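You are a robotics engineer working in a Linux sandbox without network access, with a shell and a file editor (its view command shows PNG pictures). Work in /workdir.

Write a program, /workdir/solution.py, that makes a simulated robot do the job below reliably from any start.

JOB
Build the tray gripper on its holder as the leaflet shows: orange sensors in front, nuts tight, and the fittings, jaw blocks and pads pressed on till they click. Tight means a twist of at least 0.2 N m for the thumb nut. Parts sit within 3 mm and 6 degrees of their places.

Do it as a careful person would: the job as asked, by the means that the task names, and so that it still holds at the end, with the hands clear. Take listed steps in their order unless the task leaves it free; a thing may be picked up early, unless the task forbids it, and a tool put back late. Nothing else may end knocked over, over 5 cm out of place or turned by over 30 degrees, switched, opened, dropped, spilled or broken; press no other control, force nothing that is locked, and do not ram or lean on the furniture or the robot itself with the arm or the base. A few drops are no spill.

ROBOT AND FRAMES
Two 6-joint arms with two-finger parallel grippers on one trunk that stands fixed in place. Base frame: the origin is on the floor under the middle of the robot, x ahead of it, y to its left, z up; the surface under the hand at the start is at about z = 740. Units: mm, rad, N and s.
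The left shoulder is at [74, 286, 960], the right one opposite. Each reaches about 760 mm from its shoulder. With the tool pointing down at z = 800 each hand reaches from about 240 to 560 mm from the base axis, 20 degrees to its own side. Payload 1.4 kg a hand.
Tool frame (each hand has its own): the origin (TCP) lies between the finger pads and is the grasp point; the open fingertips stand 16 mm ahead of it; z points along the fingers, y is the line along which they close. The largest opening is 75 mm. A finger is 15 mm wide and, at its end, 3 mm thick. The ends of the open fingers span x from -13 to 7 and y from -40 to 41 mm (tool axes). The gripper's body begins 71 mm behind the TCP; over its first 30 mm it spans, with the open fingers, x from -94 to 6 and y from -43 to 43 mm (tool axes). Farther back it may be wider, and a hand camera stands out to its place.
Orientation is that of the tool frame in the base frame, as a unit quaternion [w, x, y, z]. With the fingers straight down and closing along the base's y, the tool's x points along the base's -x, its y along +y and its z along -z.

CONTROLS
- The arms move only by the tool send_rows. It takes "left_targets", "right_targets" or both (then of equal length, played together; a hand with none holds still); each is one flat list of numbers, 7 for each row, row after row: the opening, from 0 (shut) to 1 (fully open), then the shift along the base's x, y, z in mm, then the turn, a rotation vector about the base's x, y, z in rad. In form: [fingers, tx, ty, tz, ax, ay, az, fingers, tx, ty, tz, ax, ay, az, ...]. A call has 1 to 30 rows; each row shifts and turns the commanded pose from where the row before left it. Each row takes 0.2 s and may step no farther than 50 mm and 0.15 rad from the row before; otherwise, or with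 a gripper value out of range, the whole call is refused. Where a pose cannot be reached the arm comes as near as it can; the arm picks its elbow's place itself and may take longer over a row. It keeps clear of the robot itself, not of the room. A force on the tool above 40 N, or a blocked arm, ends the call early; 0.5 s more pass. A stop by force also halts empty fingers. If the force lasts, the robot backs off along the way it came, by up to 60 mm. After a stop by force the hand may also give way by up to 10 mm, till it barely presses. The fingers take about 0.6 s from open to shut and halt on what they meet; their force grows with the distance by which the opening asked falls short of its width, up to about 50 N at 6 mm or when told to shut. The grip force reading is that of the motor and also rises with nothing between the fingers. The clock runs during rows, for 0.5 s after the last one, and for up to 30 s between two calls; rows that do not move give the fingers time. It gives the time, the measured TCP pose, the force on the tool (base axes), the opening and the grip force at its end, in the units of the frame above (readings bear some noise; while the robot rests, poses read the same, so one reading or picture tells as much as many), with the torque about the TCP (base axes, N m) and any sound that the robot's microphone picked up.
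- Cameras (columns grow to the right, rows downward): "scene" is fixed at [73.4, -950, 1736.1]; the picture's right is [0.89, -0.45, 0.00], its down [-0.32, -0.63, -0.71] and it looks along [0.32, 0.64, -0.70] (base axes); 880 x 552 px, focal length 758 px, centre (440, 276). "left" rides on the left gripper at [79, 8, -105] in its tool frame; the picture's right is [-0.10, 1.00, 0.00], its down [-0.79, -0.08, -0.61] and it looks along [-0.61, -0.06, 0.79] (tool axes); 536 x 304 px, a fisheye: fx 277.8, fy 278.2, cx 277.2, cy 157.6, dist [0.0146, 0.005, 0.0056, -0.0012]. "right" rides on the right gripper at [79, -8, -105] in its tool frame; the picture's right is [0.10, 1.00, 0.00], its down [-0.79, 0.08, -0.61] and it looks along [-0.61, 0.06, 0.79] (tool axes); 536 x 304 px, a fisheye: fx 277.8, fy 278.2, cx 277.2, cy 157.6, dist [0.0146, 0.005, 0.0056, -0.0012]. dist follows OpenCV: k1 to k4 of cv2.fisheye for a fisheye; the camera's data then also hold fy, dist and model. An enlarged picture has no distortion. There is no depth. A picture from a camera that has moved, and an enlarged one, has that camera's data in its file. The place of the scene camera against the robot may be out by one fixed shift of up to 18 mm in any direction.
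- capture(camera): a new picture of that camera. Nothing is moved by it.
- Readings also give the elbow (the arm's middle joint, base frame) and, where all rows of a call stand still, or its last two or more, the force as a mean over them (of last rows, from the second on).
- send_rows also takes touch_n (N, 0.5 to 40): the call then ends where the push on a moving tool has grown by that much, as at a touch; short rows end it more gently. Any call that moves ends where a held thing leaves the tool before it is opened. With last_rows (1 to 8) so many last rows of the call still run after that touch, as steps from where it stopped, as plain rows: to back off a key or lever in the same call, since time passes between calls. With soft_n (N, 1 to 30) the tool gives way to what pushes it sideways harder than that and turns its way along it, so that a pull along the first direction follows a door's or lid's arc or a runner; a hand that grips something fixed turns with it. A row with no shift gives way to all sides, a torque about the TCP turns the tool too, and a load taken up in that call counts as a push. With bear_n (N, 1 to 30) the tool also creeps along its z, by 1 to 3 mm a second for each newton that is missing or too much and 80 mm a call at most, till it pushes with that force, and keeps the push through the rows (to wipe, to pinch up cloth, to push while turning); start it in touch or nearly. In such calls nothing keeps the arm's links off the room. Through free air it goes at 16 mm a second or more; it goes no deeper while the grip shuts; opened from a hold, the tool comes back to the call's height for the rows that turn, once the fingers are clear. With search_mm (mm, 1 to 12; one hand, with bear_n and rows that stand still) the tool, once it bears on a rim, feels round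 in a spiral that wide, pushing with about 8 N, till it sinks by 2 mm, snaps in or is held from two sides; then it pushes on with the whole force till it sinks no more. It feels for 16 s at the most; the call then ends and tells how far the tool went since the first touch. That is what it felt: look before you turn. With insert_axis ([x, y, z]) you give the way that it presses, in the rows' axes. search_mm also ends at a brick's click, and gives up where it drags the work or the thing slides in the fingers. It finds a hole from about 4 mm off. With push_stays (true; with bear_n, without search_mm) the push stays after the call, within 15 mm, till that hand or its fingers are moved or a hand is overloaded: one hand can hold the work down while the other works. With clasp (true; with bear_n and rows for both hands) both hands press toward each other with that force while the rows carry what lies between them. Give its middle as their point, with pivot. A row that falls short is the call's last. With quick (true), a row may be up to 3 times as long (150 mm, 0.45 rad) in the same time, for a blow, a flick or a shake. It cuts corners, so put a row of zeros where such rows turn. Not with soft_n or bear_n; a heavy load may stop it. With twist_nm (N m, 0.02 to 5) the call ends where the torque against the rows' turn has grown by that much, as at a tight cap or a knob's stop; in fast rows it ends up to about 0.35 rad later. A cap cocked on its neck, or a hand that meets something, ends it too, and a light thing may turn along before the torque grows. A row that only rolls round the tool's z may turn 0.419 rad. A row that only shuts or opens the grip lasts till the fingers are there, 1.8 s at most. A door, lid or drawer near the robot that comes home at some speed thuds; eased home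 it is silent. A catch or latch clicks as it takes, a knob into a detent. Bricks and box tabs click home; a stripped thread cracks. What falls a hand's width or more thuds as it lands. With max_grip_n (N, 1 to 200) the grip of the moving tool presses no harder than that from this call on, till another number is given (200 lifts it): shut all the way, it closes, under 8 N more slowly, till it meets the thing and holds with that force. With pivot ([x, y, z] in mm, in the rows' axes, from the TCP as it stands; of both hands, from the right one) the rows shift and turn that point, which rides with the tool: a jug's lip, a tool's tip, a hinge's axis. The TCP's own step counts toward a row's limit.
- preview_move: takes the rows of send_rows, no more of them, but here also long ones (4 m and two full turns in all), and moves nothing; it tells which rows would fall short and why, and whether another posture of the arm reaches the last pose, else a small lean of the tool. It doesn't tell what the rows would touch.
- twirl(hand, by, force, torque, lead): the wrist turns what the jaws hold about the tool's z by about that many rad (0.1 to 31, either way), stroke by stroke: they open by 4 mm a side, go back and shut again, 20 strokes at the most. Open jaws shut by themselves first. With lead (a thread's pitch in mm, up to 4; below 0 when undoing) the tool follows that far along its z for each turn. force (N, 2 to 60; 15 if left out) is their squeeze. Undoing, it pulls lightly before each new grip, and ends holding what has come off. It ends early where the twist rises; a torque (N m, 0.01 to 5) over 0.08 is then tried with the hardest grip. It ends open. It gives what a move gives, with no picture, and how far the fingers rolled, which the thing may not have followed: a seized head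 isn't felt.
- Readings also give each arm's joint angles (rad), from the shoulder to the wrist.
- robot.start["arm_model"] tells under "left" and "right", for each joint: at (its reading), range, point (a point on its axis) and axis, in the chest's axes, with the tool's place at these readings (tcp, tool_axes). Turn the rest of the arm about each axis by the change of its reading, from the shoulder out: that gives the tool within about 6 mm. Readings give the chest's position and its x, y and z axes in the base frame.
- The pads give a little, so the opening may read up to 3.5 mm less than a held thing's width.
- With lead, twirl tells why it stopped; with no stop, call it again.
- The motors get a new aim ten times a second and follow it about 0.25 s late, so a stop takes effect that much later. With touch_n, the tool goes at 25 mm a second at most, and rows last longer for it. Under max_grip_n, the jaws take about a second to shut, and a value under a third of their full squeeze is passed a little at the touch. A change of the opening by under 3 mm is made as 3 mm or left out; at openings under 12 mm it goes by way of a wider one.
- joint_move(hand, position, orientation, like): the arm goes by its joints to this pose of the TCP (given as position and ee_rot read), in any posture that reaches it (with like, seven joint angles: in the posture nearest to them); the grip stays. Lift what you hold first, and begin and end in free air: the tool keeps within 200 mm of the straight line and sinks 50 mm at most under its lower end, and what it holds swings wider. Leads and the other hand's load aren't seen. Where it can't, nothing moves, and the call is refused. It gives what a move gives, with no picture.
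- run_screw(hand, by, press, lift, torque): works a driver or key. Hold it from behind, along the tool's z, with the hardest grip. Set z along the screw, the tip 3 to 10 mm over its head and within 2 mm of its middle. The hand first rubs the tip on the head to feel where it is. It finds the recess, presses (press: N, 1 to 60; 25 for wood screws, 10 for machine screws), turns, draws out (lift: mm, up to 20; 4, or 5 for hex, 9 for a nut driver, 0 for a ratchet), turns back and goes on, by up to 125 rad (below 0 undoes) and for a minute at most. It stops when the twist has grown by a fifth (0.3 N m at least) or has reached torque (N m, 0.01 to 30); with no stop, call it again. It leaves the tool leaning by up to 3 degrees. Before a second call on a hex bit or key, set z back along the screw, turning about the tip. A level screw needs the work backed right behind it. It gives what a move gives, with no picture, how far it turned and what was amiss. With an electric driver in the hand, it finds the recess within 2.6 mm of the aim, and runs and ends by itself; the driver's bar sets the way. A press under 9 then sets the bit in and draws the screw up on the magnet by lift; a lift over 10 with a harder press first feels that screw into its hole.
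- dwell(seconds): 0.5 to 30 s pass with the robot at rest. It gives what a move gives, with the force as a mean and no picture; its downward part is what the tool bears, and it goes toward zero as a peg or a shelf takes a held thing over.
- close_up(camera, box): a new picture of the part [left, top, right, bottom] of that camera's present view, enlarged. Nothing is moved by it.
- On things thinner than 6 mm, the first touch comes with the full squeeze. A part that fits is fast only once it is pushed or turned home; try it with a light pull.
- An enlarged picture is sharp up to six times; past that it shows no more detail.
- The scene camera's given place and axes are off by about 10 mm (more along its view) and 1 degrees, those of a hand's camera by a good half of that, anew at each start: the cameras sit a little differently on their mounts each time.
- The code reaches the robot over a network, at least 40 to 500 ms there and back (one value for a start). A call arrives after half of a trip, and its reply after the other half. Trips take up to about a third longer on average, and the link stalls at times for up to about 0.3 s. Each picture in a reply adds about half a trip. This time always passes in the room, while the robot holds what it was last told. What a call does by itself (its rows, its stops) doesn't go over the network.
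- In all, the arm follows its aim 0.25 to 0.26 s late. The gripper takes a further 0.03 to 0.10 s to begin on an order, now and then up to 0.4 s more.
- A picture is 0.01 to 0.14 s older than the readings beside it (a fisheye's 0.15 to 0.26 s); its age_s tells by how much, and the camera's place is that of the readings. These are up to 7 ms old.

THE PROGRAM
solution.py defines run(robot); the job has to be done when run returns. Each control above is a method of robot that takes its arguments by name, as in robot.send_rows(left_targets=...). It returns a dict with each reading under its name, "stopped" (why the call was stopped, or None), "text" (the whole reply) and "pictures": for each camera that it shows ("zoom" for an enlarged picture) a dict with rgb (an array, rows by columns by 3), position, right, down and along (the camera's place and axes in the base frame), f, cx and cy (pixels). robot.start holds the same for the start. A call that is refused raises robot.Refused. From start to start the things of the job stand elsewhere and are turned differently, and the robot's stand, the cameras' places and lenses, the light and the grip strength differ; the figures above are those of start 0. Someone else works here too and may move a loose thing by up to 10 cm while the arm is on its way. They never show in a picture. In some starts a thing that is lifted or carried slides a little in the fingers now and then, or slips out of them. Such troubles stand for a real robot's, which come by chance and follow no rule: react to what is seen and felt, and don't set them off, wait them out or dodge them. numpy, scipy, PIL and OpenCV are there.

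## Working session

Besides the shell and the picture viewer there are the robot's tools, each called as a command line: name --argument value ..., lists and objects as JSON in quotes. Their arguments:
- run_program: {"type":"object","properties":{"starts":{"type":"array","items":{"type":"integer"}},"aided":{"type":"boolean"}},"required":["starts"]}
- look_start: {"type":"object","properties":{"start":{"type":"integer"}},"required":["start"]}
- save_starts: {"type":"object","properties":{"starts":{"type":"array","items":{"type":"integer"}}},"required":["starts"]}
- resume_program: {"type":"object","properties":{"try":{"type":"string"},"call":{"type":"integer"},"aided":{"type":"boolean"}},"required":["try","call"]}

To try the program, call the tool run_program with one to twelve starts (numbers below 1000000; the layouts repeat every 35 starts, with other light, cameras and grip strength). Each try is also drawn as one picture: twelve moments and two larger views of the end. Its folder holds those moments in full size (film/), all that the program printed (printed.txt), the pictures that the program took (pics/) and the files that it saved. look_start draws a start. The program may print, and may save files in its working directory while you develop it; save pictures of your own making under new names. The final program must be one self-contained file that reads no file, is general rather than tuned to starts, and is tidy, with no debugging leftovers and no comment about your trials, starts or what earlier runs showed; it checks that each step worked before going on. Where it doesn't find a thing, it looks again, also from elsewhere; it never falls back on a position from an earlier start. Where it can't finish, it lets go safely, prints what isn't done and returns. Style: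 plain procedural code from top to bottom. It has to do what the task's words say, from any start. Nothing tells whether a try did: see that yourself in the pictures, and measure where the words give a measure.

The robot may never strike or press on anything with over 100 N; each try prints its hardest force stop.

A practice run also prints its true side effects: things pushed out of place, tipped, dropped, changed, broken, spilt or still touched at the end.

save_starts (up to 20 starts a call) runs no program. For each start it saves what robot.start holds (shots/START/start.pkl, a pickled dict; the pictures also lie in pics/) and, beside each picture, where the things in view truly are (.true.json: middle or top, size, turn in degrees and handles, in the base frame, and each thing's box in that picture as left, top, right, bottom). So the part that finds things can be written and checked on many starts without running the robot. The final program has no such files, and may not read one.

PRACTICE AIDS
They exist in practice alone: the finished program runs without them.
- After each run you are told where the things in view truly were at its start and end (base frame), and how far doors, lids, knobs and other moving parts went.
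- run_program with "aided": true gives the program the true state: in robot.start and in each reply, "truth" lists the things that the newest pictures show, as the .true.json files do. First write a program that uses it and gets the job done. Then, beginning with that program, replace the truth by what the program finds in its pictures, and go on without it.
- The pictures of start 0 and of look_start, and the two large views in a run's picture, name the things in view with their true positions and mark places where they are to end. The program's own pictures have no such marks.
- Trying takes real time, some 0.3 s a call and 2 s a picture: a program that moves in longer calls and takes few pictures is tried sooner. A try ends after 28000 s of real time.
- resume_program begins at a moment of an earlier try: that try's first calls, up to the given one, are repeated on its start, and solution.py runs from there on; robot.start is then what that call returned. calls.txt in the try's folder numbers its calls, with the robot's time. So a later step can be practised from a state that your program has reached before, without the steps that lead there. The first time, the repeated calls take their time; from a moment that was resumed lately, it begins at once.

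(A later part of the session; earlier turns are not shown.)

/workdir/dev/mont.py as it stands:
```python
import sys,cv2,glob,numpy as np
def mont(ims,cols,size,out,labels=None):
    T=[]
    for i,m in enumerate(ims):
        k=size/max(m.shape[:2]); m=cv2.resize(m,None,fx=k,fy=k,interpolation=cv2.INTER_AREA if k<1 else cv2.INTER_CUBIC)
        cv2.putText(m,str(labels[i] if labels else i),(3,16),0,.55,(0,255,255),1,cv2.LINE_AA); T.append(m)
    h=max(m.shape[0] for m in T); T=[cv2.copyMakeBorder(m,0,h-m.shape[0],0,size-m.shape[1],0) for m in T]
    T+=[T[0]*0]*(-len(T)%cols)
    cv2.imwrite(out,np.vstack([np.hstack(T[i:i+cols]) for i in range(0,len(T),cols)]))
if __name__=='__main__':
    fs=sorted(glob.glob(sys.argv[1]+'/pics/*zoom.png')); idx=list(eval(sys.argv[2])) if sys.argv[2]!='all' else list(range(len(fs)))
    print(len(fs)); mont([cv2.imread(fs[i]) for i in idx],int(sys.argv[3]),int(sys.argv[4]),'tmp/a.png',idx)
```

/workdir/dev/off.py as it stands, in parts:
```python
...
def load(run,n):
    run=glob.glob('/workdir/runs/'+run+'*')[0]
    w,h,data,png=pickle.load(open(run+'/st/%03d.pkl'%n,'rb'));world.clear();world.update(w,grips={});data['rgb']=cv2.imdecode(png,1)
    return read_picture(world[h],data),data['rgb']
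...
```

```bash
cd /workdir; cat dev/hook.py; cat dev/lg.sh; cat dev/off.py; ls runs/020_start4; W=220 dev/lg.sh 020_start4 570 600
```

```text
# ---- dev hook
import os,pickle,time,json,traceback,sys
NAMES={'adapter plate':'adapter','gripper head':'head','dowel pin':'dowel','finger plate':'plate','lock pin':'pin','tray sensor':'sensor','rubber buffer':'buffer','thumb nut':'nut','air fitting':'fitting','jaw block':'jaw','finger pad':'pad'}
np.set_printoptions(precision=2,suppress=True,linewidth=200)
D=dict(calls=0,t0=time.time(),pic=None,key=None,truth={},clock=0,depth=0,n=0)
_log=open('log.txt','w',buffering=1)
def L(*a): print(f"{time.time()-D['t0']:6.1f} c{D['calls']}"+' '*(1+D['depth']),*a,file=_log)
def _key(r): return 'k%.1f_%d_%d'%(r['clock'],sum(r['left_position'])*10,sum(r['right_position'])*10)
def _nearest(r):
    import glob
    fs=sorted(glob.glob('/workdir/snaps/k*.pkl'),key=os.path.getmtime)[::-1];best=None
    for f in fs:
        c,a,b=map(float,os.path.basename(f)[1:-4].split('_'))
        if abs(a-sum(r['left_position'])*10)<60 and abs(b-sum(r['right_position'])*10)<60:
            w=pickle.load(open(f,'rb'));d=sum(length(w[h]['read'][:3,3]-r[h+'_position']) for h in HANDS)+abs(c-r['clock'])/100
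            if best is None or d<best[0]: best=(d,f,w)
    L('RESUME',best[:2]);return best[2]
def overlay(pic,rgb):
    im=cv2.convertScaleAbs(np.asarray(rgb)[...,::-1].copy(),alpha=1.25)
    for t in things()+[pic['arm']]:
        body=pic['hand'] if t['kind']=='hand' else SHAPES[t['kind']]
        C=relation(t,pic['arm']['camera'])[0]
        if not inside(pic,project(pic,apply(C,body['edges'][::3,:3]))).any(): continue
        p,d,_=in_view(pic,body,C,bodies(but=[t]))
        col=(0,0,255) if t.get('seen')==pic['no'] else (0,255,255)
        for a in project(pic,apply(C,p)): cv2.circle(im,tuple(int(v) for v in a*16),14,col,-1,cv2.LINE_AA,4)
    return im
def flush():
    if D['pic'] is not None:
        pic,rgb,n=D['pic'];D['pic']=None;os.makedirs('ov',exist_ok=True)
        cv2.imwrite('ov/%03d.jpg'%n,overlay(pic,rgb),[1,88])
def desc(T): return f"{T[:3,3].round(1)} yaw{np.arctan2(T[1,0],T[0,0])/DEG:.1f} tilt{np.arccos(np.clip(T[2,2],-1,1))/DEG:.1f}"
class Rob:
    def __init__(s,r): s.r=r;s.start=r.start;s.Refused=r.Refused
    def __getattr__(s,name):
        def f(**k):
            flush();r=getattr(s.r,name)(**k);D['calls']+=1
            for t in r.get('truth') or []: D['truth'].setdefault(NAMES.get(t['name'],t['name']),{})[tuple(t.get('centre',()))]=t
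            D['last']=r
            if 'clock' in r:
                D['key']=_key(r);D['keycall']=D['calls'];D['clock']=r['clock']
                h=k.get('hand') or ('left' if 'left_targets' in k else 'right');rows=np.reshape(k.get(h+'_targets',np.zeros(7)),(-1,7))
                opt={a:(np.round(b,2).tolist() if isinstance(b,list) else b) for a,b in k.items() if 'targets' not in a}
                known=('left','right','clock','chest','stopped','text','pictures','truth')
                extra={a:b for a,b in r.items() if not a.startswith(known)}
                L(name[:5],h[0],f"n{len(rows)} o{rows[0,0]*75:.0f}",rows[:,1:4].sum(0).round(1),opt or '','->',f"t{r['clock']:.1f}",r[h+'_position'],'F',r[h+'_force'],'T',r[h+'_torque'],'gap',r[h+'_finger_gap'],r[h+'_gripper_force'],(r['stopped'] or '').replace('; the commanded pose is now the measured one',' [reset]').replace("the force on the tool changed by as much as was asked; the commanded pose now lies on the row's line, as far along as the tool got",'TOUCH').replace('stopped in ','').replace(' (right hand)','').replace(' (left hand)',''),extra or '')
                tx=[l for l in r['text'].split('\n') if l.strip() and not l.startswith(('left','right','clock','chest','stopped'))]
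                tx+=[l for l in r['text'].split('\n') if 'since the first' in l and l not in tx]
                if tx: L('   TEXT',' | '.join(tx)[:700])
            elif 'heard' in r['text']: L('   TEXT',r['text'][:300])
            return r
        return f
_rp=read_picture
def read_picture(arm,data):
    flush();pic=_rp(arm,data);D['n']+=1;D['pic']=(pic,data['rgb'],D['n']);pic['no']=world['pictures'];L('PIC',D['n'],arm['name'][0],'fish' if 'dist' in pic else 'zoom f%.0f'%pic['f'][0])
    if os.path.exists('/workdir/dev/KEEP'):
        os.makedirs('st',exist_ok=True);pickle.dump((_state(),arm['name'],{k:v for k,v in data.items() if k!='rgb'},cv2.imencode('.png',np.asarray(data['rgb']))[1]),open('st/%03d.pkl'%D['n'],'wb'))
    return pic
_tf=try_fit
def try_fit(pic,thing,*extra):
    f=_tf(pic,thing,*extra)
    if f:
        C=relation(thing,pic['arm']['camera'])[0];m=SHAPES[thing['kind']]['middle'];d=pose(pic['arm']['camera'])[:3,:3]@(apply(f['C'],m)-apply(C,m))
        L('   fit',thing['kind'],('wide' if extra[0]==thing['at'] else 'wobble') if extra else '',f"n{f['count']} e{f['edges']:.2f} c{f['colours']:.2f} s{f['surprise']:.1f}",d.round(1),f"{length(turn_vector(C[:3,:3].T@f['C'][:3,:3]))/DEG:.1f}deg")
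    return f
def _state():
    w={k:v for k,v in world.items() if k not in('robot','grips')};w['P']=w['P'].copy();return w
def _short(a):
    if isinstance(a,dict): return a.get('name') or a.get('kind') or ('leg' if 'grip' in a else 'pic')
    if isinstance(a,np.ndarray): return desc(a) if a.shape==(4,4) else a.round(2) if a.size<7 else 'arr'
    return round(a,2) if isinstance(a,float) else a if isinstance(a,(int,str,bool,type(None),np.bool_)) else type(a).__name__
def trace(name,snap=False,after=None):
    g=globals()
    if name not in g: return
    f=g[name]
    def w(*a,**k):
        if snap and D['key']:
            os.makedirs('/workdir/snaps',exist_ok=True);pickle.dump(_state(),open(f"/workdir/snaps/{D['key']}.pkl",'wb'));L('SNAP call',D['keycall'])
        L('>',name,*[_short(x) for x in a]);D['depth']+=1
        try: r=f(*a,**k)
        finally: D['depth']-=1
        L('<',name,_short(r),after(r,*a) if after else '');return r
    g[name]=w
trace('settle',after=lambda r,p,t,f:f"{desc(pose(t))} mid {middle(t).round(1)} n{f['count']} e{f['edges']:.2f} c{f['colours']:.2f} sc{f['scale']:.2f}")
for _n in('survey','travel','take','set_down','install','tighten','twist_home','put_away','slide_in','find_mouth','bring','press_on_top','check_load','go_and_see','make_fast'): trace(_n)
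trace('push_in',after=lambda r,arm,step,f:desc(inverse(seat_of(step))@pose(arm['holds'])) if arm['holds'] else '')
trace('lean_in',after=lambda r,arm,step,*f:desc(inverse(seat_of(step))@pose(arm['holds'])) if arm['holds'] else '')
trace('find_on_seat',after=lambda r,arm,t,step,*a:desc(inverse(seat_of(step))@pose(t)))
trace('forget')
trace('look_at_seat',after=lambda r,arm,t,step,*d:desc(inverse(seat_of(step))@pose(t)))
trace('fit_part',True)
def tdesc(T): return f"t{np.degrees(np.arccos(np.clip(-T[2,2],-1,1)))*(1 if T[2,0]<=0.01 else -1):.0f}s{np.degrees(np.arcsin(np.clip(abs(T[2,1]),0,1))):.0f}"
def _leg(t,r): return f"{middle(t).round()} cost{r['cost']:.1f} {r['arm']['name']} w{r['width']} sl{r['slack']} sk{r['skew']/DEG:.0f} {tdesc(pose(t)@r['spin']@r['grip'])}>{tdesc(r['target']@r['grip'])} "+('final' if r['final'] else desc(r['target']))
trace('next_leg',after=lambda r,*a:_leg(*r) if r else '')
def report():
    for t in things():
        tr=D['truth'].get(t['kind']);m=middle(t)
        if tr:
            c=min(tr,key=lambda c:length(m-c));L('TRUTH',t['kind'],desc(pose(t)),'err',(m-c).round(1),'true',c,tr[c].get('yaw'),tr[c].get('tilt'))
        else: L('EST',t['kind'],desc(pose(t)))
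    L('missing',missing());print('missing',missing())
def main(): build();finish()
def run(robot):
    rob=Rob(robot)
    try:
        if robot.start.get('clock',0)>0:
            world.clear();world.update(_nearest(robot.start),robot=rob,grips={});note(robot.start);D['key']=_key(robot.start);D['keycall']=0
        else: begin(rob)
        main()
    except Exception: L(traceback.format_exc());print(traceback.format_exc()[-900:])
    flush();report();print('real %.0f s, clock %.0f, calls %d, pics %d'%(time.time()-D['t0'],D['clock'],D['calls'],D['n']))
#!/bin/bash
# dev/lg.sh RUN [from-call to-call]  : compact log
f=$(ls -d /workdir/runs/$1*|head -1)/log.txt
awk -v a=${2:-0} -v b=${3:-99999} '{c=substr($2,2)+0; if(c>=a&&c<=b)print}' $f | grep -v -E "TRUTH|EST |travel True|> travel|> plan|> settle" | sed 's/ \+/ /g; s/\[ /[/g' | cut -c1-${W:-240}
# offline: load the state saved at a picture.  from off import *; pic,rgb=load('007_start0',14)
import sys,glob,pickle,os,time
sys.path.insert(0,'/workdir/dev')
import sol
from sol import *
from mont import mont
np.set_printoptions(precision=2,suppress=True,linewidth=200)
def desc(T): return f"{T[:3,3].round(1)} yaw{np.arctan2(T[1,0],T[0,0])/DEG:.1f} tilt{np.arccos(np.clip(T[2,2],-1,1))/DEG:.1f}"
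def load(run,n):
    run=glob.glob('/workdir/runs/'+run+'*')[0]
    w,h,data,png=pickle.load(open(run+'/st/%03d.pkl'%n,'rb'));world.clear();world.update(w,grips={});data['rgb']=cv2.imdecode(png,1)
    return read_picture(world[h],data),data['rgb']
def overlay(pic,rgb,k=1,extra=(),only=None,gain=1.25):
    im=cv2.resize(cv2.convertScaleAbs(np.asarray(rgb)[...,::-1].copy(),alpha=gain),None,fx=k,fy=k,interpolation=cv2.INTER_CUBIC)
    L=[(pic['hand'] if t['kind']=='hand' else SHAPES[t['kind']],relation(t,pic['arm']['camera'])[0],bodies(but=[t]),(0,0,255) if t.get('seen')==world['pictures'] else (0,255,255)) for t in (things()+[pic['arm']] if only is None else only)]
    for body,C,bl,col in L+[(b,C,[],(255,0,255)) for b,C in extra]:
        p,d,_=in_view(pic,body,C,bl)
        for a in project(pic,apply(C,p)): cv2.circle(im,tuple(int(v) for v in ((a+.5)*k-.5)*16),14+4*k,col,-1,cv2.LINE_AA,4)
    return im
def fd(f): return None if not f else f"n{f['count']} e{f['edges']:.2f} c{f['colours']:.2f} s{f['surprise']:.1f} "+(f"pin{f['pinned']} m{f['merit']:.2f}" if 'merit' in f else '')
def show(ims,cols,size,labels=None): mont(ims,cols,size,'/workdir/tmp/a.png',labels)
calls.txt
film
film.png
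log.txt
ov
pics
printed.txt
solution.py
st
1440.6 c570 send_ r n1 o26 [0. 0. 0.] -> t982.9 [467.0, -128.9, 892.1] F [-0.4, -0.1, -0.3] T [0.02, -0.05, -0.02] gap 25.6 0.1 
1442.2 c571 send_ r n6 o26 [-13.8 -28.2 28. ] -> t984.8 [453.3, -156.5, 917.4] F [0.1, 0.0, 0.2] T [0.01, -0.02, -0.01] gap 25.6 0.1 
1442.2 c571 > find_on_seat right buffer buffer [0. 0. 0.] yaw60.0 tilt0.0
1442.2 c571 > look_at_seat right buffer buffer 3
1443.8 c572 PIC 150 r zoom f977
1443.9 c572 fit jaw n54 e0.89 c1.00 s2.2 [-0.4 0.4 0.9] 0.1deg
1444.0 c572 fit buffer n59 e0.92 c1.00 s2.1 [0.3 -0.4 0.4] 0.1deg
1444.0 c572 < look_at_seat True [0.2 -0.1 0.3] yaw60.0 tilt0.6
1444.0 c572 < find_on_seat True [0.2 -0.1 0.3] yaw0.0 tilt0.6
1444.0 c572 < install True 
1444.0 c572 > make_fast buffer buffer
1444.0 c572 < make_fast True 
1444.0 c572 < fit_part True 
1444.0 c572 SNAP call 571
1444.0 c572 > fit_part buffer
1444.0 c572 > next_leg buffer arr
1445.0 c572 < next_leg tuple [640. -391. 748.] cost18.3 right w16 sl0 sk0 t27s0>t27s0 [287.1 37.8 748. ] yaw80.0 tilt90.0
1445.0 c572 > take buffer leg
1447.3 c573 send_ r n10 o26 [197.4 -202.9 -101.9] -> t988.5 [647.7, -359.5, 819.1] F [-2.7, 0.6, 0.9] T [-0.04, -0.02, 0.02] gap 25.6 0.1 
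1448.2 c574 send_ r n3 o26 [3.5 -1.4 -5.1] -> t989.8 [652.2, -360.8, 813.6] F [-2.3, 0.7, -0.3] T [-0.01, -0.03, -0.02] gap 25.6 0.0 
1449.6 c575 PIC 151 r zoom f999
1449.6 c575 fit buffer n68 e0.13 c0.44 s19.5 [6.4 4.1 2.3] 1.5deg
1449.7 c575 fit buffer wide n67 e0.51 c0.94 s11.8 [5.1 12.1 1.4] 6.0deg
1450.6 c576 send_ r n3 o26 [6.4 14.3 -6. ] -> t991.5 [660.7, -347.5, 807.4] F [-1.4, 0.2, -0.2] T [0.03, 0.01, 0.01] gap 25.6 0.0 
1451.8 c577 send_ r n5 o26 [13. 7.6 -26.7] -> t993.1 [674.1, -340.2, 781.3] F [-3.1, -0.2, 0.3] T [0.01, -0.01, -0.03] gap 25.6 0.1 
1453.2 c578 PIC 152 r zoom f1012
1453.3 c578 fit buffer n68 e0.50 c0.94 s28.7 [0.4 -3.4 1.6] 1.1deg
1453.3 c578 fit buffer wide n68 e0.56 c1.00 s5.0 [6.9 -1. 0.7] 5.6deg
1454.5 c579 send_ r n3 o26 [5.6 0.1 -1.1] -> t994.9 [678.0, -338.8, 777.3] F [2.4, -1.4, 0.3] T [-0.02, 0.03, 0.02] gap 25.6 0.1 
1455.3 c580 send_ r n2 o26 [2.2 -4.8 3. ] -> t995.9 [681.0, -344.5, 781.1] F [-0.5, 0.8, 0.4] T [-0.01, 0.01, 0.01] gap 25.6 0.0 
1456.2 c581 send_ r n1 o0 [0. 0. 0.] -> t997.0 [681.2, -344.4, 781.3] F [0.0, 0.2, 1.8] T [-0.05, 0.0, -0.04] gap 14.7 54.1 
1458.2 c582 send_ r n4 o0 [-0.6 0.1 30. ] -> t998.5 [681.7, -344.2, 812.9] F [-1.7, 1.7, 0.3] T [0.0, -0.03, 0.01] gap 14.7 53.5 
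1458.2 c582 > check_load right [653.53 -380.89 792.12] right
1459.6 c583 PIC 153 r zoom f1006
1459.8 c583 fit buffer n47 e0.34 c1.00 s5.7 [-0.4 0.3 0.6] 0.5deg
1459.9 c583 fit buffer wide n40 e0.35 c1.00 s7.6 [0.5 0.3 7. ] 1.0deg
1459.9 c583 fit buffer wide n30 e0.57 c1.00 s12.7 [-9.7 -3.7 14.2] 27.4deg
1459.9 c583 < check_load True 
1459.9 c583 < take True 
1459.9 c583 > set_down right [287.1 37.8 748. ] yaw80.0 tilt90.0
1467.1 c584 send_ r n25 o0 [-404.7 438.9 -12.9] -> t1005.0 [276.3, 95.1, 799.4] F [0.9, 0.5, -0.1] T [0.02, 0.01, 0.01] gap 14.7 53.6 
1467.1 c584 > check_load right [287.13 37.75 748. ] right
1468.7 c585 PIC 154 r zoom f1008
1468.8 c585 fit buffer n30 e0.40 c1.00 s1.6 [-0.2 0.1 -0. ] 1.3deg
1468.9 c585 fit buffer wide n57 e0.54 c1.00 s3.8 [0.3 1.7 -1.6] 8.1deg
1468.9 c585 fit buffer wide n57 e0.47 c1.00 s2.2 [0.3 2.1 -1.7] 8.4deg
1468.9 c585 < check_load True 
1468.9 c585 < set_down False 
1468.9 c585 > put_away right
1469.0 c585 < put_away False 
1469.0 c585 < fit_part False 
1469.0 c585 > put_away right
1469.1 c585 < put_away False 
1474.1 c586 send_ r n18 o0 [33.6 -488.4 214.5] -> t1010.0 [306.0, -391.5, 1012.5] F [-0.4, -0.2, -0.1] T [0.0, -0.01, 0.0] gap 14.7 53.8 
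1474.2 c586 missing []
```

```bash
cd /workdir; cat dev/ov.py; python3 dev/ov.py 020_start4 "[151,152,153,154]" 2 536; cat runs/020_start4/printed.txt | tail -20; python3 -c "
import json,glob
for f in sorted(glob.glob('shots/4/pics/*.true.json')):
    d=json.load(open(f))
    for t in (d if isinstance(d,list) else d.get('things',d)):
        if 'buffer' in t['name']: print(f,t)
"
```

```text
# python3 dev/ov.py RUN "idx" cols size [raw]
import sys,cv2,glob,os
sys.path.insert(0,'/workdir/dev')
from mont import mont
run=glob.glob('/workdir/runs/'+sys.argv[1]+'*')[0]
fs={int(os.path.basename(f)[:3]):f for f in glob.glob(run+'/ov/*.jpg')}
idx=sorted(fs) if sys.argv[2]=='all' else [i for i in eval(sys.argv[2]) if i in fs]
mont([cv2.imread(fs[i]) for i in idx],int(sys.argv[3]),int(sys.argv[4]),'/workdir/tmp/a.png',idx)
Not in place: buffer, sensor, sensor, plate, plate, pin, pin, pad, pad
missing []
real 1474 s, clock 1010, calls 586, pics 154
shots/4/pics/000_left.true.json {'name': 'rubber buffer', 'centre': [409.0, -164.0, 757.0], 'size': [16.0, 16.0, 33.0], 'yaw': -11.0, 'tilt': 0, 'foot_top_z': [740.0, 773.0], 'box': [147, 141, 160, 156]}
shots/4/pics/000_left.true.json {'name': 'rubber buffer', 'centre': [668.0, -339.0, 756.0], 'size': [16.0, 16.0, 33.0], 'yaw': 107.0, 'tilt': 0, 'foot_top_z': [740.0, 773.0]}
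shots/4/pics/000_right.true.json {'name': 'rubber buffer', 'centre': [409.0, -164.0, 757.0], 'size': [16.0, 16.0, 33.0], 'yaw': -11.0, 'tilt': 0, 'foot_top_z': [740.0, 773.0], 'box': [273, 128, 285, 146]}
shots/4/pics/000_right.true.json {'name': 'rubber buffer', 'centre': [668.0, -339.0, 756.0], 'size': [16.0, 16.0, 33.0], 'yaw': 107.0, 'tilt': 0, 'foot_top_z': [740.0, 773.0]}
shots/4/pics/000_scene.true.json {'name': 'rubber buffer', 'centre': [409.0, -164.0, 757.0], 'size': [16.0, 16.0, 33.0], 'yaw': -11.0, 'tilt': 0, 'foot_top_z': [740.0, 773.0], 'box': [491, 335, 504, 357]}
shots/4/pics/000_scene.true.json {'name': 'rubber buffer', 'centre': [668.0, -339.0, 756.0], 'size': [16.0, 16.0, 33.0], 'yaw': 107.0, 'tilt': 0, 'foot_top_z': [740.0, 773.0], 'box': [742, 371, 760, 393]}
```

View /workdir/tmp/a.png

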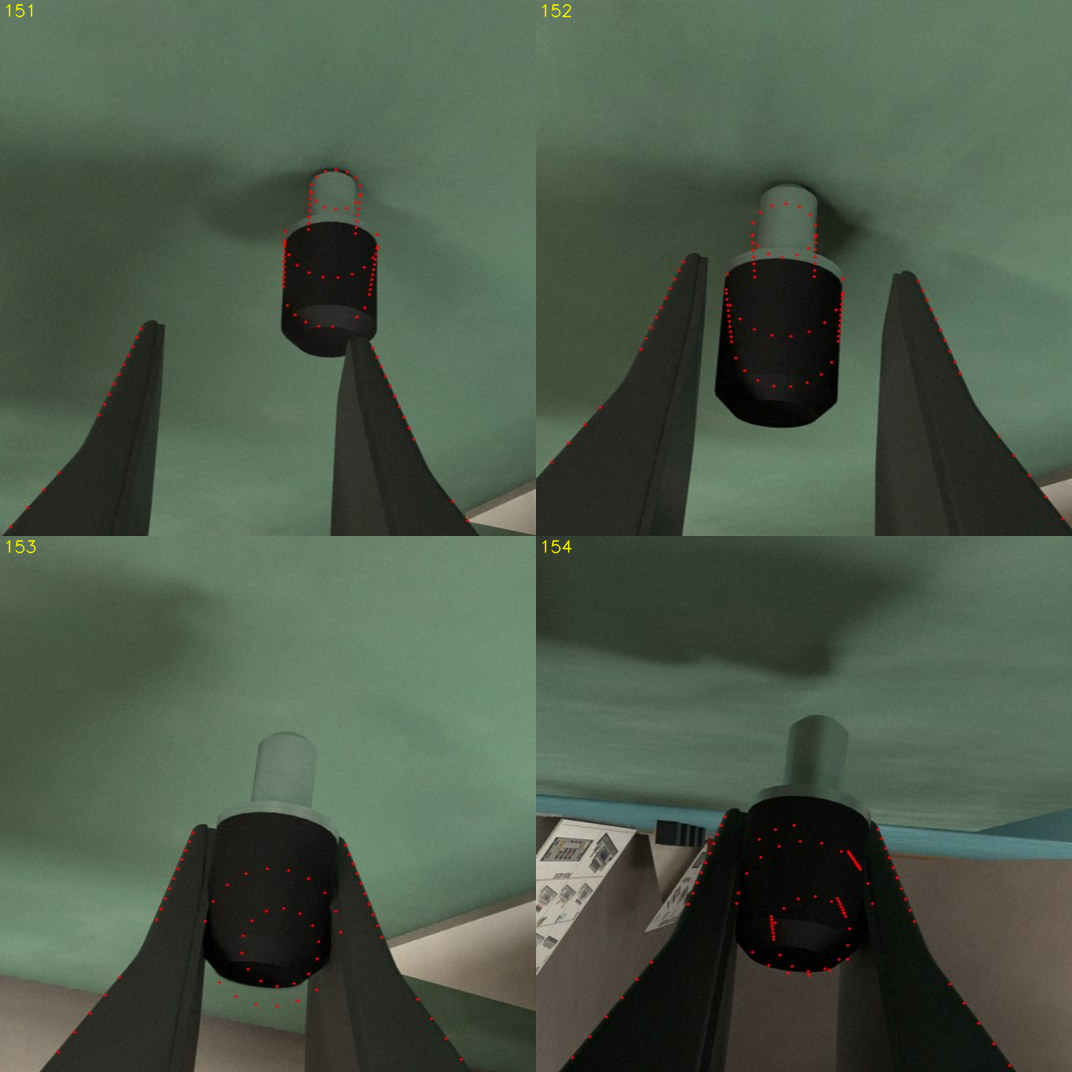

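```bash
cd /workdir; grep -n "settle" runs/020_start4/log.txt | grep "<" | cut -c1-200; grep -n "TRUTH buffer" runs/020_start4/log.txt; sed -n 1,5p runs/020_start4/calls.txt; tail -5 runs/020_start4/calls.txt; cat dev/z.py
```

```text
3:   1.9 c0  < settle None [ 512.2 -279.3  740. ] yaw179.8 tilt0.0 mid [ 512.2 -279.3  752. ] n246 e0.75 c0.87 sc2.10
9:   2.3 c0  < settle None [449.  -54.6 740. ] yaw-4.4 tilt0.0 mid [449.  -54.6 787.5] n277 e0.76 c0.88 sc1.47
11:   2.5 c0  < settle None [ 307.7 -328.4  740. ] yaw-5.0 tilt0.0 mid [ 307.7 -328.4  749. ] n482 e0.71 c0.80 sc1.36
13:   2.6 c0  < settle None [ 412.  -409.7  740. ] yaw-5.1 tilt0.0 mid [ 412.  -409.7  757. ] n164 e0.88 c0.85 sc1.65
15:   2.7 c0  < settle None [659.4 -35.3 740. ] yaw-9.8 tilt0.0 mid [787.5 -57.5 871. ] n46 e1.00 c1.00 sc2.00
34:  14.1 c5   < settle None [277.3  52.6 740. ] yaw86.5 tilt0.0 mid [277.3  52.6 747.5] n94 e0.94 c1.00 sc0.41
39:  17.1 c6   < settle None [ 398.3 -173.4  740. ] yaw-13.1 tilt0.0 mid [ 398.3 -173.4  756.5] n70 e0.91 c1.00 sc0.24
43:  19.5 c7   < settle None [333.  187.4 740. ] yaw-11.8 tilt0.2 mid [333.  187.4 760. ] n178 e0.88 c1.00 sc0.48
47:  21.7 c8   < settle None [268.2 -45.8 740. ] yaw-166.6 tilt0.0 mid [268.2 -45.8 755.3] n62 e0.76 c1.00 sc0.30
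76:  34.1 c14   < settle None [ 518.2 -434.3  740. ] yaw179.7 tilt0.1 mid [ 518.2 -434.3  749.3] n70 e0.97 c1.00 sc0.25
84:  38.4 c16   < settle None [ 623.3 -375.2  748. ] yaw15.6 tilt90.0 mid [ 639.4 -371.5  748. ] n72 e0.61 c1.00 sc0.29
98:  43.0 c18   < settle None [ 444.3 -355.7  739.9] yaw-179.2 tilt0.3 mid [ 444.4 -355.7  749.2] n87 e0.75 c1.00 sc0.30
112:  50.1 c22   < settle None [520.5  77.3 752.1] yaw-75.5 tilt90.2 mid [505.   73.3 752. ] n176 e0.93 c1.00 sc0.40
114:  50.4 c22   < settle None [432.3  97.5 740. ] yaw-128.9 tilt0.0 mid [432.3  97.5 747.5] n102 e0.90 c1.00 sc0.40
134:  57.8 c25   < settle None [517.8 -94.9 740. ] yaw65.6 tilt0.0 mid [517.8 -94.9 755.3] n62 e0.85 c1.00 sc0.24
140:  60.0 c26   < settle None [463.6 216.1 752. ] yaw2.1 tilt90.1 mid [464.1 200.1 752. ] n129 e0.63 c1.00 sc0.75
200:  94.9 c44   < settle None [497.4 321.3 740. ] yaw-5.6 tilt0.0 mid [497.4 321.3 745. ] n90 e0.93 c0.85 sc0.29
414: 197.1 c100   < settle None [446.7 322.3 740. ] yaw-2.5 tilt0.1 mid [446.7 322.3 745. ] n133 e0.92 c1.00 sc0.29
1394:1037.2 c417    < settle None [340.6 339.4 740.1] yaw-62.7 tilt0.2 mid [340.5 339.4 756.1] n96 e0.85 c1.00 sc0.27
1445:1068.1 c431   < settle None [349.6 208.3 751.9] yaw104.5 tilt90.1 mid [365.1 212.3 751.9] n66 e0.82 c1.00 sc0.32
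1458:1079.2 c433    < settle None [345.7 206.5 751.7] yaw105.0 tilt90.0 mid [361.1 210.7 751.7] n66 e0.83 c1.00 sc0.27
1740:1298.8 c514   < settle None [ 396. -188.  740.] yaw80.7 tilt0.0 mid [ 396.  -188.   756.5] n72 e0.99 c1.00 sc0.26
1952:1474.1 c586  TRUTH buffer [ 466.6 -152.2  841.5] yaw-3.1 tilt0.8 err [-10.2 -27.3  -0. ] true (477.0, -125.0, 858.0) -20.0 0
1953:1474.2 c586  TRUTH buffer [ 264.1 -407.3 1009.7] yaw165.4 tilt103.6 err [-31.4 -24.7  10.8] true (309.0, -374.0, 995.0) 115.0 23
1 5.3 s send_rows
2 6.8 s send_rows
3 6.9 s capture
4 7.5 s close_up
5 8.4 s close_up
582 998.5 s send_rows
583 998.6 s close_up
584 1005.0 s send_rows
585 1005.1 s close_up
586 1010.0 s send_rows
# python3 dev/z.py RUN "pics" kind [cols size]: enlarged crops round the thing of that kind nearest the working hand, refitted
import sys
from off import *
run,ns,kind=sys.argv[1],eval(sys.argv[2]),sys.argv[3];ims=[]
def nearest(kind):
    held=[world[h]['holds'] for h in HANDS if world[h]['holds'] and world[h]['holds']['kind']==kind]
    return held[0] if held else min(things(kind),key=lambda t:min(length(middle(t)-pose(world[h])[:3,3]) for h in HANDS))
for n in ns:
    pic,rgb=load(run,n);observe_fingers(pic);t=nearest(kind);take_bearings(pic,[t])
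    f=try_fit(pic,t,t['at'],play(t,1,1));print(n,fd(f))
    C=f['C'] if f else relation(t,pic['arm']['camera'])[0];px=project(pic,apply(C,SHAPES[kind]['corners']));c=(px.min(0)+px.max(0))/2;r=(px.max(0)-px.min(0)).max()/2+12;k=max(1,int(420/r))
    im=overlay(pic,rgb,k,[(SHAPES[kind],C)],[]);im=cv2.copyMakeBorder(im,900,900,900,900,0);c=(c*k).astype(int)+900;r=int(r*k)
    ims.append(im[c[1]-r:c[1]+r,c[0]-r:c[0]+r])
show(ims,int(sys.argv[4]) if len(sys.argv)>4 else 3,int(sys.argv[5]) if len(sys.argv)>5 else 600,ns)
```

```bash
cd /workdir; W=200 dev/lg.sh 020_start5 78 140 | grep -v "fit \(holder\|rack\|stand\|block\)" | head -130
```

```text
 156.9 c78 PIC 37 l zoom f967
 157.0 c78 fit dowel n45 e0.78 c1.00 s0.5 [0. -0.1 -0.1] 0.1deg
 157.0 c78 fit dowel n44 e0.89 c1.00 s1.7 [0.3 0.2 0.4] 0.5deg
 157.0 c78 < look_at_seat True [0.1 0. 0.5] yaw15.0 tilt0.5
 157.0 c78 < find_on_seat True [0.1 0. 0.5] yaw-0.0 tilt0.5
 157.0 c78 < install True 
 157.0 c78 > make_fast dowel dowel
 157.0 c78 < make_fast True 
 157.0 c78 < fit_part True 
 157.0 c78 SNAP call 77
 157.0 c78 > fit_part adapter
 157.1 c78 > next_leg adapter arr
 157.2 c78 < next_leg tuple [440. 446. 745.] cost3.1 left w52 sl0 sk0 t18s0>t18s0 final
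 157.2 c78 > take adapter leg
 159.8 c79 send_ l n15 o62 [-103.6 329.4 -31.2] -> t113.1 [413.6, 438.0, 799.2] F [-0.5, 0.1, 0.2] T [0.01, 0.02, -0.01] gap 62.6 0.0 
 161.5 c80 PIC 38 l zoom f876
 161.6 c80 fit adapter n128 e0.91 c0.92 s7.7 [1.4 2.1 0.3] 0.4deg
 163.3 c81 send_ l n6 o62 [11.2 8.8 -37.9] -> t115.6 [423.3, 448.3, 761.8] F [-0.8, -0.1, 1.0] T [0.02, -0.01, -0.02] gap 62.6 0.0 
 164.6 c82 PIC 39 l zoom f783
 164.7 c82 fit adapter n128 e0.98 c0.92 s20.9 [-0.6 1.9 -0.5] 0.3deg
 164.8 c82 fit adapter wide n128 e0.97 c0.92 s0.4 [-0.6 1.9 -0.5] 0.3deg
 165.6 c83 send_ l n2 o62 [1.3 0.5 -2.3] -> t117.2 [424.9, 448.7, 759.7] F [-0.1, -0.5, 0.3] T [0.04, -0.02, 0.01] gap 62.6 0.0 
 167.0 c84 send_ l n1 o0 [0. 0. 0.] -> t119.0 [425.4, 448.7, 759.1] F [1.6, 0.0, 1.7] T [-0.08, -0.01, 0.0] gap 51.1 50.2 
 168.2 c85 send_ l n3 o0 [-0.1 -0. 29.7] -> t120.4 [423.6, 447.9, 786.6] F [0.2, -0.5, -2.0] T [-0.01, -0.01, 0.0] gap 51.1 49.9 
 168.2 c85 > check_load left [433.23 444.67 787.9 ] left
 169.9 c86 PIC 40 l zoom f719
 169.9 c86 fit jaw n21 e1.00 c1.00 s6.5 [-0.9 1.9 -0.5] 0.3deg
 169.9 c86 fit adapter n121 e0.93 c0.93 s3.8 [-0.2 -0.3 -0.7] 0.2deg
 170.0 c86 < check_load True 
 170.0 c86 < take True 
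 170.0 c86 > install left adapter
 170.0 c86 > bring left adapter
 172.7 c87 send_ l n21 o0 [108.9 -339.6 97.2] -> t123.6 [517.2, 335.5, 855.8] F [0.9, 0.3, -0.4] T [-0.02, 0.03, 0.01] gap 0.0 26.6 row 10: the held thing left the tool [reset] 
 172.7 c87 > forget adapter
 172.7 c87 < forget None 
 172.7 c87 < travel False 
 172.7 c87 < bring None 
 172.7 c87 < install False 
 172.8 c87 > go_and_see arr list
 174.7 c88 send_ l n5 o75 [-47.9 46.2 -1.9] -> t125.6 [470.1, 382.3, 852.2] F [0.7, -1.1, -0.5] T [0.02, -0.01, 0.01] gap 74.9 0.0 
 174.7 c88 < go_and_see left 
 176.0 c89 PIC 41 l fish
 176.2 c89 fit head n275 e0.75 c0.88 s3.7 [0.1 -1.2 0.4] 0.3deg
 176.3 c89 fit jaw n150 e0.84 c1.00 s3.9 [1.2 -0.9 -0.5] 0.3deg
 178.4 c90 PIC 42 l zoom f896
 178.4 c90 fit jaw n67 e0.82 c1.00 s6.2 [1. -0.7 -0. ] 0.2deg
 178.4 c90 fit jaw wobble n67 e0.93 c1.00 s1.3 [1.8 -1.1 -0.2] 0.7deg
 178.6 c90 < settle None [501.7 346.7 740. ] yaw69.8 tilt0.1 mid [501.8 346.7 745. ] n128 e0.93 c0.92 sc0.25
 178.9 c90 > next_leg adapter arr
 178.9 c90 < next_leg tuple [502. 347. 745.] cost4.5 left w52 sl0 sk0 t36s0>t36s0 final
 178.9 c90 > take adapter leg
 180.7 c91 send_ l n5 o62 [-9. -20.4 -63.5] -> t129.1 [460.4, 361.3, 788.8] F [0.3, -0.2, -0.9] T [0.01, -0.02, -0.02] gap 61.9 0.0 
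 182.7 c92 PIC 43 l zoom f959
 182.7 c92 fit jaw n59 e0.93 c1.00 s1.3 [0.6 -0.1 0.6] 0.2deg
 182.8 c92 fit adapter n128 e0.92 c0.76 s0.6 [-0.3 0.1 0.1] 0.2deg
 184.7 c93 send_ l n5 o62 [23. -7.6 -31.6] -> t131.4 [482.5, 354.5, 760.0] F [-1.3, 0.6, 0.9] T [0.0, 0.0, -0.03] gap 61.9 0.1 
 186.2 c94 PIC 44 l zoom f890
 186.2 c94 fit jaw n46 e0.91 c0.14 s2.2 [-0.5 0.3 -0.9] 0.3deg
 186.2 c94 fit jaw wobble n46 e0.96 c0.11 s0.4 [-0.5 0.3 -0.9] 0.4deg
 186.3 c94 fit adapter n128 e0.92 c0.49 s2.0 [-0.6 0.3 -0.6] 0.1deg
 187.3 c95 send_ l n2 o62 [1.7 -0.8 -4.9] -> t133.1 [485.1, 352.9, 754.9] F [-0.1, -0.3, 0.7] T [0.0, -0.02, 0.01] gap 61.9 0.0 
 188.3 c96 send_ l n2 o62 [-1. 0.4 0.7] -> t134.2 [484.0, 353.6, 754.5] F [0.3, -0.3, -0.7] T [-0.05, 0.0, -0.04] gap 61.9 0.0 
 190.6 c97 send_ l n1 o0 [0. 0. 0.] -> t136.2 [483.8, 354.1, 754.8] F [0.1, 0.0, 0.5] T [-0.06, -0.01, 0.02] gap 51.1 50.4 
 192.5 c98 send_ l n3 o0 [-0.1 -0. 29.6] -> t137.5 [480.8, 353.2, 780.9] F [0.1, -0.1, -2.1] T [-0.02, 0.02, -0.04] gap 51.1 50.4 
 192.5 c98 > check_load left [489.25 349.89 784.07] left
 194.1 c99 PIC 45 l zoom f849
 194.2 c99 fit head n19 e0.84 c1.00 s2.3 [-0.6 0.2 -0.4] 0.3deg
 194.2 c99 fit head wobble n17 e1.00 c1.00 s0.6 [0.5 -0. -0.5] 0.3deg
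 194.2 c99 fit jaw n34 e0.94 c1.00 s2.3 [0.3 0.3 0.3] 0.3deg
 194.3 c99 fit adapter n121 e0.93 c0.27 s5.8 [0.3 -0.3 -1.1] 0.2deg
 194.3 c99 fit adapter wide n121 e0.95 c0.27 s0.6 [0.3 -0.3 -1.1] 0.3deg
 194.4 c99 fit adapter wide n121 e0.94 c0.27 s0.3 [0.3 -0.3 -1.1] 0.3deg
 194.4 c99 < check_load False 
 194.4 c99 < take False 
 194.4 c99 > put_away left
 194.4 c99 > set_down left [290. -90. 740.] yaw0.0 tilt0.0
 196.5 c100 send_ l n18 o0 [-190.4 -423.4 3.7] -> t139.7 [420.9, 320.3, 823.7] F [-0.2, -0.1, 0.2] T [-0.02, 0.01, 0.0] gap 0.0 25.7 row 4: the held thing left the tool [reset] 
 196.5 c100 > forget adapter
 196.5 c100 < forget None 
 196.5 c100 < travel False 
 196.5 c100 < set_down False 
 196.5 c100 < put_away True 
 196.6 c100 > go_and_see arr list
 198.4 c101 send_ l n7 o75 [-17.7 111.9 18.5] -> t142.1 [403.5, 431.0, 842.8] F [-1.5, -0.5, 0.2] T [0.02, -0.03, 0.01] gap 74.9 0.1 
 198.4 c101 < go_and_see left 
 199.8 c102 PIC 46 l fish
 200.0 c102 fit head n161 e0.78 c1.00 s0.4 [0.1 -0.1 0.3] 0.1deg
 200.0 c102 fit jaw n51 e0.78 c1.00 s1.4 [0.6 -0.6 -0.3] 0.3deg
 202.1 c103 PIC 47 l zoom f920
 202.2 c103 < settle None [452.2 339.7 740. ] yaw71.2 tilt0.1 mid [452.2 339.7 745. ] n139 e0.91 c0.88 sc0.28
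 202.5 c103 > next_leg adapter arr
 202.5 c103 < next_leg tuple [452. 340. 745.] cost4.6 left w52 sl0 sk0 t18s0>t18s0 final
 202.5 c103 > take adapter leg
 204.7 c104 send_ l n6 o62 [21.4 -81.3 -44. ] -> t145.7 [424.0, 350.4, 798.5] F [0.8, -0.5, -0.5] T [-0.02, -0.02, -0.03] gap 61.9 0.1 
 206.4 c105 PIC 48 l zoom f879
 206.5 c105 fit adapter n128 e0.91 c0.92 s2.9 [-0.4 1.1 -0.2] 0.2deg
 207.8 c106 send_ l n5 o62 [12.3 -3.9 -36.9] -> t148.0 [437.2, 346.7, 762.0] F [-0.9, -0.1, 0.0] T [-0.01, 0.01, 0.01] gap 61.9 0.2 
 209.1 c107 PIC 49 l zoom f781
 209.2 c107 fit adapter n128 e0.96 c0.92 s1.9 [0.1 -0.6 -0.3] 0.1deg
 210.1 c108 send_ l n2 o62 [-0.4 -1.1 -2.7] -> t149.6 [437.7, 346.9, 759.4] F [-1.0, 0.2, 1.0] T [-0.01, 0.0, -0.01] gap 61.9 0.0 
 210.8 c109 send_ l n2 o62 [-0.8 -1.2 0.2] -> t150.7 [435.9, 345.3, 758.1] F [1.1, 1.0, -0.1] T [0.02, 0.0, -0.04] gap 61.9 0.0 
 212.2 c110 send_ l n1 o0 [0. 0. 0.] -> t152.3 [436.0, 345.5, 758.0] F [-1.2, -0.3, 0.3] T [-0.01, -0.05, 0.0] gap 51.1 49.9 
 213.5 c111 send_ l n3 o0 [-0.1 -0. 29.6] -> t153.6 [434.6, 343.9, 787.5] F [-0.6, 0.5, -1.8] T [0.0, 0.01, 0.05] gap 51.1 49.9 
 213.5 c111 > check_load left [444.95 339.9 789.25] left
 215.2 c112 PIC 50 l zoom f722
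 215.2 c112 fit adapter n121 e0.90 c0.93 s2.3 [0.1 -0.2 -0.6] 0.1deg
 215.2 c112 < check_load True 
 215.2 c112 < take True 
 215.2 c112 > install left adapter
 215.2 c112 > bring left adapter
 217.0 c113 send_ l n17 o0 [97.3 -236. 94.7] -> t155.8 [480.5, 270.1, 855.6] F [0.9, -1.0, -0.1] T [0.0, 0.01, 0.02] gap 0.0 27.1 row 5: the held thing left the tool [reset] 
 217.0 c113 > forget adapter
 217.0 c113 < forget None 
 217.1 c113 < travel False 
 217.1 c113 < bring None 
 217.1 c113 < install False 
 217.1 c113 > go_and_see arr list
 219.5 c114 send_ l n8 o75 [-9.3 4.1 -18. ] -> t158.5 [471.8, 273.8, 837.9] F [-0.9, 0.6, 0.6] T [-0.02, 0.0, 0.04] gap 74.9 0.0 
 219.5 c114 < go_and_see left 
 220.8 c115 PIC 51 l fish
 221.1 c115 fit head n233 e0.71 c0.90 s0.5 [-0.5 0.1 0.1] 0.1deg
 221.1 c115 fit plate n37 e0.62 c1.00 s0.1 [-0. -0. 0.1] 0.1deg
 221.1 c115 fit plate n87 e0.71 c1.00 s0.7 [-0.1 -0.2 0.1] 0.2deg
 222.8 c116 PIC 52 l zoom f890
 223.0 c116 < settle None [476.9 306.8 739.9] yaw61.3 tilt0.1 mid [477. 306.8 744.9] n115 e0.87 c1.00 sc0.24
 223.3 c116 > next_leg adapter arr
 223.4 c116 < next_leg tuple [477. 307. 745.] cost6.0 left w52 sl0 sk0 t36s0>t36s0 final
 223.4 c116 > take adapter leg
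 226.0 c117 send_ l n11 o62 [-35.1 52.8 -49.8] -> t163.2 [435.0, 326.9, 788.5] F [-0.5, 0.4, -0.4] T [-0.03, -0.01, 0.01] gap 61.9 0.1 
 227.7 c118 PIC 53 l zoom f963
```

```bash
cd /workdir; W=200 dev/lg.sh 020_start6 206 230 | grep -v "fit \(holder\|rack\|stand\|block\)" | head -70
```

```text
 468.9 c206 send_ l n5 o39 [-9. -8.8 40. ] -> t342.5 [468.5, 50.2, 881.7] F [1.0, -0.2, 0.8] T [0.01, -0.03, -0.05] gap 38.9 0.1 
 468.9 c206 < tighten True 
 468.9 c206 < make_fast True 
 468.9 c206 < fit_part True 
 468.9 c206 SNAP call 206
 468.9 c206 > fit_part nut
 468.9 c206 > next_leg nut arr
 469.0 c206 < next_leg tuple [334. 96. 748.] cost2.4 left w25.1 sl0 sk0 t9s0>t9s0 final
 469.0 c206 > take nut leg
 472.1 c207 send_ l n15 o35 [-147. 62.4 -79.2] -> t346.3 [321.8, 113.2, 802.8] F [0.4, -1.3, -0.4] T [0.01, -0.04, 0.01] gap 34.9 0.0 
 473.7 c208 PIC 72 l zoom f986
 473.8 c208 fit nut n94 e0.90 c1.00 s13.0 [1.1 -3.5 1. ] 0.4deg
 476.2 c209 send_ l n6 o35 [4.7 -8.3 -39.2] -> t348.5 [325.8, 104.3, 765.2] F [0.2, 0.0, 0.4] T [0.0, 0.03, 0.01] gap 34.9 0.1 
 478.2 c210 PIC 73 l zoom f1001
 478.2 c210 fit nut n94 e0.94 c1.00 s1.8 [0.1 -0.7 0. ] 0.1deg
 479.2 c211 send_ l n2 o35 [0.7 0.2 -3.6] -> t350.0 [326.8, 104.4, 761.3] F [1.0, -0.3, 0.3] T [0.0, -0.02, -0.02] gap 34.9 0.1 
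 480.0 c212 send_ l n2 o35 [0.6 0.2 0.3] -> t351.0 [327.3, 104.6, 761.6] F [-1.4, 0.1, 0.1] T [0.02, -0.02, 0.03] gap 34.9 0.1 
 481.0 c213 send_ l n1 o0 [0. 0. 0.] -> t352.1 [327.8, 104.5, 761.4] F [-0.7, 0.1, 2.7] T [0.03, -0.04, 0.03] gap 23.0 53.6 
 482.5 c214 send_ l n3 o0 [0. -0. 29.9] -> t353.5 [327.1, 104.8, 789.7] F [0.3, -1.2, -0.5] T [0.02, -0.05, 0.02] gap 0.0 40.8 row 3: the held thing left the tool [reset] 
 482.5 c214 > forget nut
 482.5 c214 < forget None 
 482.5 c214 < take False 
 482.5 c214 > go_and_see arr list
 485.6 c215 send_ l n13 o0 [-44.6 289.8 214.9] -> t357.1 [281.6, 394.5, 1004.9] F [0.4, 0.7, -0.9] T [0.0, 0.0, 0.01] gap 0.0 40.6 
 488.4 c216 send_ r n15 o75 [-19.4 408.1 -174.4] -> t360.8 [271.7, 16.4, 837.1] F [0.1, 0.3, 0.6] T [0.02, 0.03, -0.02] gap 75.1 0.0 
 488.4 c216 < go_and_see right 
 490.9 c217 PIC 74 r fish
 491.0 c217 fit head n170 e0.78 c1.00 s0.5 [0.3 0.2 -0.4] 0.4deg
 491.1 c217 fit jaw n97 e0.64 c0.44 s1.8 [1.2 -0.7 -0.3] 0.4deg
 491.1 c217 fit adapter n29 e0.90 c0.38 s2.0 [0. 0.3 -0.6] 0.3deg
 492.8 c218 PIC 75 r zoom f879
 493.0 c218 < settle None [343.1 61.8 755. ] yaw-98.2 tilt180.0 mid [343.1 61.8 747.5] n124 e0.77 c0.95 sc0.26
 493.2 c218 > next_leg nut arr
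 495.0 c218 < next_leg None 
 495.0 c218 > forget nut
 495.0 c218 < forget None 
 495.0 c218 > go_and_see arr list
 499.4 c219 send_ r n15 o75 [23.4 -407.5 175.5] -> t367.9 [295.0, -390.5, 1009.1] F [0.8, -0.7, 0.1] T [0.01, 0.01, -0.03] gap 75.1 0.0 
 502.3 c220 send_ l n15 o75 [-8.6 -381.4 -175. ] -> t371.6 [272.9, 11.2, 829.7] F [0.2, 0.0, 0.4] T [-0.01, 0.03, 0.02] gap 74.5 0.0 
 502.3 c220 < go_and_see left 
 503.7 c221 PIC 76 l fish
 503.9 c221 fit head n172 e0.66 c1.00 s1.6 [-0.1 -0.4 -0.8] 0.2deg
 504.0 c221 fit adapter n25 e0.68 c0.91 s2.9 [0.5 0.1 0.9] 0.2deg
 505.9 c222 PIC 77 l zoom f955
 506.2 c222 < settle None [343.8 61.5 755. ] yaw142.4 tilt180.0 mid [343.8 61.5 747.5] n112 e0.84 c1.00 sc0.24
 506.3 c222 > next_leg nut arr
 508.2 c222 < next_leg None 
 508.2 c222 < fit_part False 
 511.7 c223 send_ l n15 o75 [9.8 383.6 173.9] -> t378.4 [283.6, 397.8, 1001.4] F [-0.5, 0.1, 0.1] T [0.0, -0.03, 0.02] gap 74.5 0.0 
 511.7 c223 missing []
```

```bash
cd /workdir; W=200 dev/lg.sh 020_start5 118 137 | grep -v "fit \(holder\|rack\|stand\|block\|head\|jaw\|plate\)" | head -70; python3 dev/ov.py 020_start5 "[40,45,50,54,55,56,57,58,59]" 3 400
```

```text
 227.7 c118 PIC 53 l zoom f963
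 227.8 c118 fit adapter n128 e0.93 c0.85 s3.2 [-0.8 0.7 0.4] 0.1deg
 229.3 c119 send_ l n6 o62 [23.6 -9.2 -31.7] -> t165.7 [458.6, 317.2, 755.9] F [-0.4, 0.2, -0.1] T [-0.01, -0.02, -0.01] gap 61.9 0.0 
 230.7 c120 PIC 54 l zoom f869
 230.8 c120 fit adapter n128 e0.93 c0.68 s0.8 [0. -0.2 0. ] 0.1deg
 231.9 c121 send_ l n2 o62 [0.3 -1.1 -0.8] -> t167.4 [459.4, 315.7, 755.6] F [-0.1, -0.1, 0.6] T [-0.04, 0.0, -0.02] gap 61.9 0.0 
 232.8 c122 send_ l n2 o62 [-0.7 -0.3 -0.1] -> t168.5 [459.4, 315.6, 755.6] F [-0.6, 0.4, -0.6] T [0.02, -0.02, 0.01] gap 61.9 0.0 
 234.2 c123 send_ l n1 o0 [0. 0. 0.] -> t170.1 [459.1, 315.7, 755.8] F [1.3, -0.5, 0.1] T [-0.04, 0.1, 0.01] gap 51.1 50.2 
 235.7 c124 send_ l n3 o0 [-0.1 -0. 29.6] -> t171.4 [455.9, 315.7, 782.6] F [-0.4, -0.6, -1.2] T [0.01, -0.03, 0.0] gap 51.1 49.6 
 235.7 c124 > check_load left [465.17 312.05 786.15] left
 237.2 c125 PIC 55 l zoom f846
 237.3 c125 fit adapter n121 e0.95 c0.31 s1.7 [0. -0.2 -0.4] 0.1deg
 237.4 c125 fit adapter wide n121 e0.94 c0.31 s0.6 [0.1 -0.2 -0.4] 0.1deg
 237.4 c125 fit adapter wide n121 e0.93 c0.31 s0.5 [0.1 -0.2 -0.4] 0.1deg
 237.4 c125 < check_load False 
 237.4 c125 < take False 
 237.4 c125 > put_away left
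 237.5 c125 > set_down left [290. -90. 740.] yaw0.0 tilt0.0
 242.8 c126 send_ l n17 o0 [-165.9 -385.9 2.9] -> t176.2 [290.9, -65.1, 786.0] F [-0.2, -0.1, -1.9] T [0.02, 0.02, -0.02] gap 51.1 50.4 
 242.8 c126 > check_load left [290. -90. 740.] left
 244.7 c127 PIC 56 l zoom f846
 244.8 c127 fit adapter n122 e0.93 c0.54 s1.6 [-0.2 -0.2 -0.5] 0.0deg
 244.8 c127 < check_load True 
 246.6 c128 send_ l n3 o0 [0.1 -5.8 -25.7] -> t178.0 [291.9, -71.4, 761.9] F [-1.1, 0.2, -1.5] T [0.04, 0.02, 0.0] gap 51.1 50.2 
 248.4 c129 send_ l n4 o0 [0. 0. -9.] {'touch_n': 4} -> t179.5 [292.7, -73.6, 758.2] F [-0.3, 0.9, 0.0] T [0.0, 0.0, 0.03] gap 51.1 49.5 row 4: TOUCH 
 249.3 c130 send_ l n1 o62 [0. 0. 0.] -> t180.6 [293.2, -74.1, 758.4] F [0.4, -0.4, 0.3] T [-0.03, 0.0, 0.0] gap 61.9 0.0 {'heard': 'thud'}
 249.4 c130 TEXT heard: thud
 250.7 c131 send_ l n5 o62 [-0.9 25.3 32.9] -> t182.3 [291.3, -49.1, 789.9] F [0.0, -1.3, -0.3] T [0.04, 0.0, 0.0] gap 61.9 0.1 
 250.7 c131 < set_down True 
 250.7 c131 < put_away True 
 250.7 c131 > next_leg adapter arr
 250.8 c131 < next_leg tuple [294. -93. 745.] cost6.1 left w52 sl0 sk0 t18s0>t18s0 final
 250.8 c131 > take adapter leg
 252.3 c132 send_ l n8 o62 [2.7 -14.7 10.3] -> t184.7 [294.5, -64.5, 801.4] F [0.8, 0.6, 0.4] T [0.0, -0.01, 0.0] gap 61.9 0.1 
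 253.9 c133 PIC 57 l zoom f872
 254.0 c133 fit adapter n128 e0.08 c0.02 s10.6 [-6.1 1.1 0.1] 3.3deg
 254.1 c133 fit adapter wide n128 e0.16 c0.02 s7.2 [-12. -0.2 -0.1] 2.4deg
 254.1 c133 > forget adapter
 254.1 c133 < forget None 
 254.1 c133 < take False 
 254.2 c133 > go_and_see arr list
 258.8 c134 send_ l n20 o75 [-0.9 24.6 31.9] -> t190.2 [294.6, -39.5, 832.6] F [0.8, 0.4, -0.1] T [-0.01, 0.0, -0.01] gap 74.9 0.1 
 258.8 c134 < go_and_see left 
 260.5 c135 PIC 58 l fish
 262.3 c136 PIC 59 l zoom f803
 262.4 c136 fit nut n103 e0.86 c1.00 s2.1 [-0.9 -0.3 -0.9] 0.5deg
 262.5 c136 > go_and_see arr list
 266.8 c137 send_ l n17 o75 [-13. 433.5 172.1] -> t195.7 [280.9, 394.8, 1002.6] F [0.2, -0.6, -0.2] T [0.0, 0.02, -0.01] gap 74.9 0.0 
```

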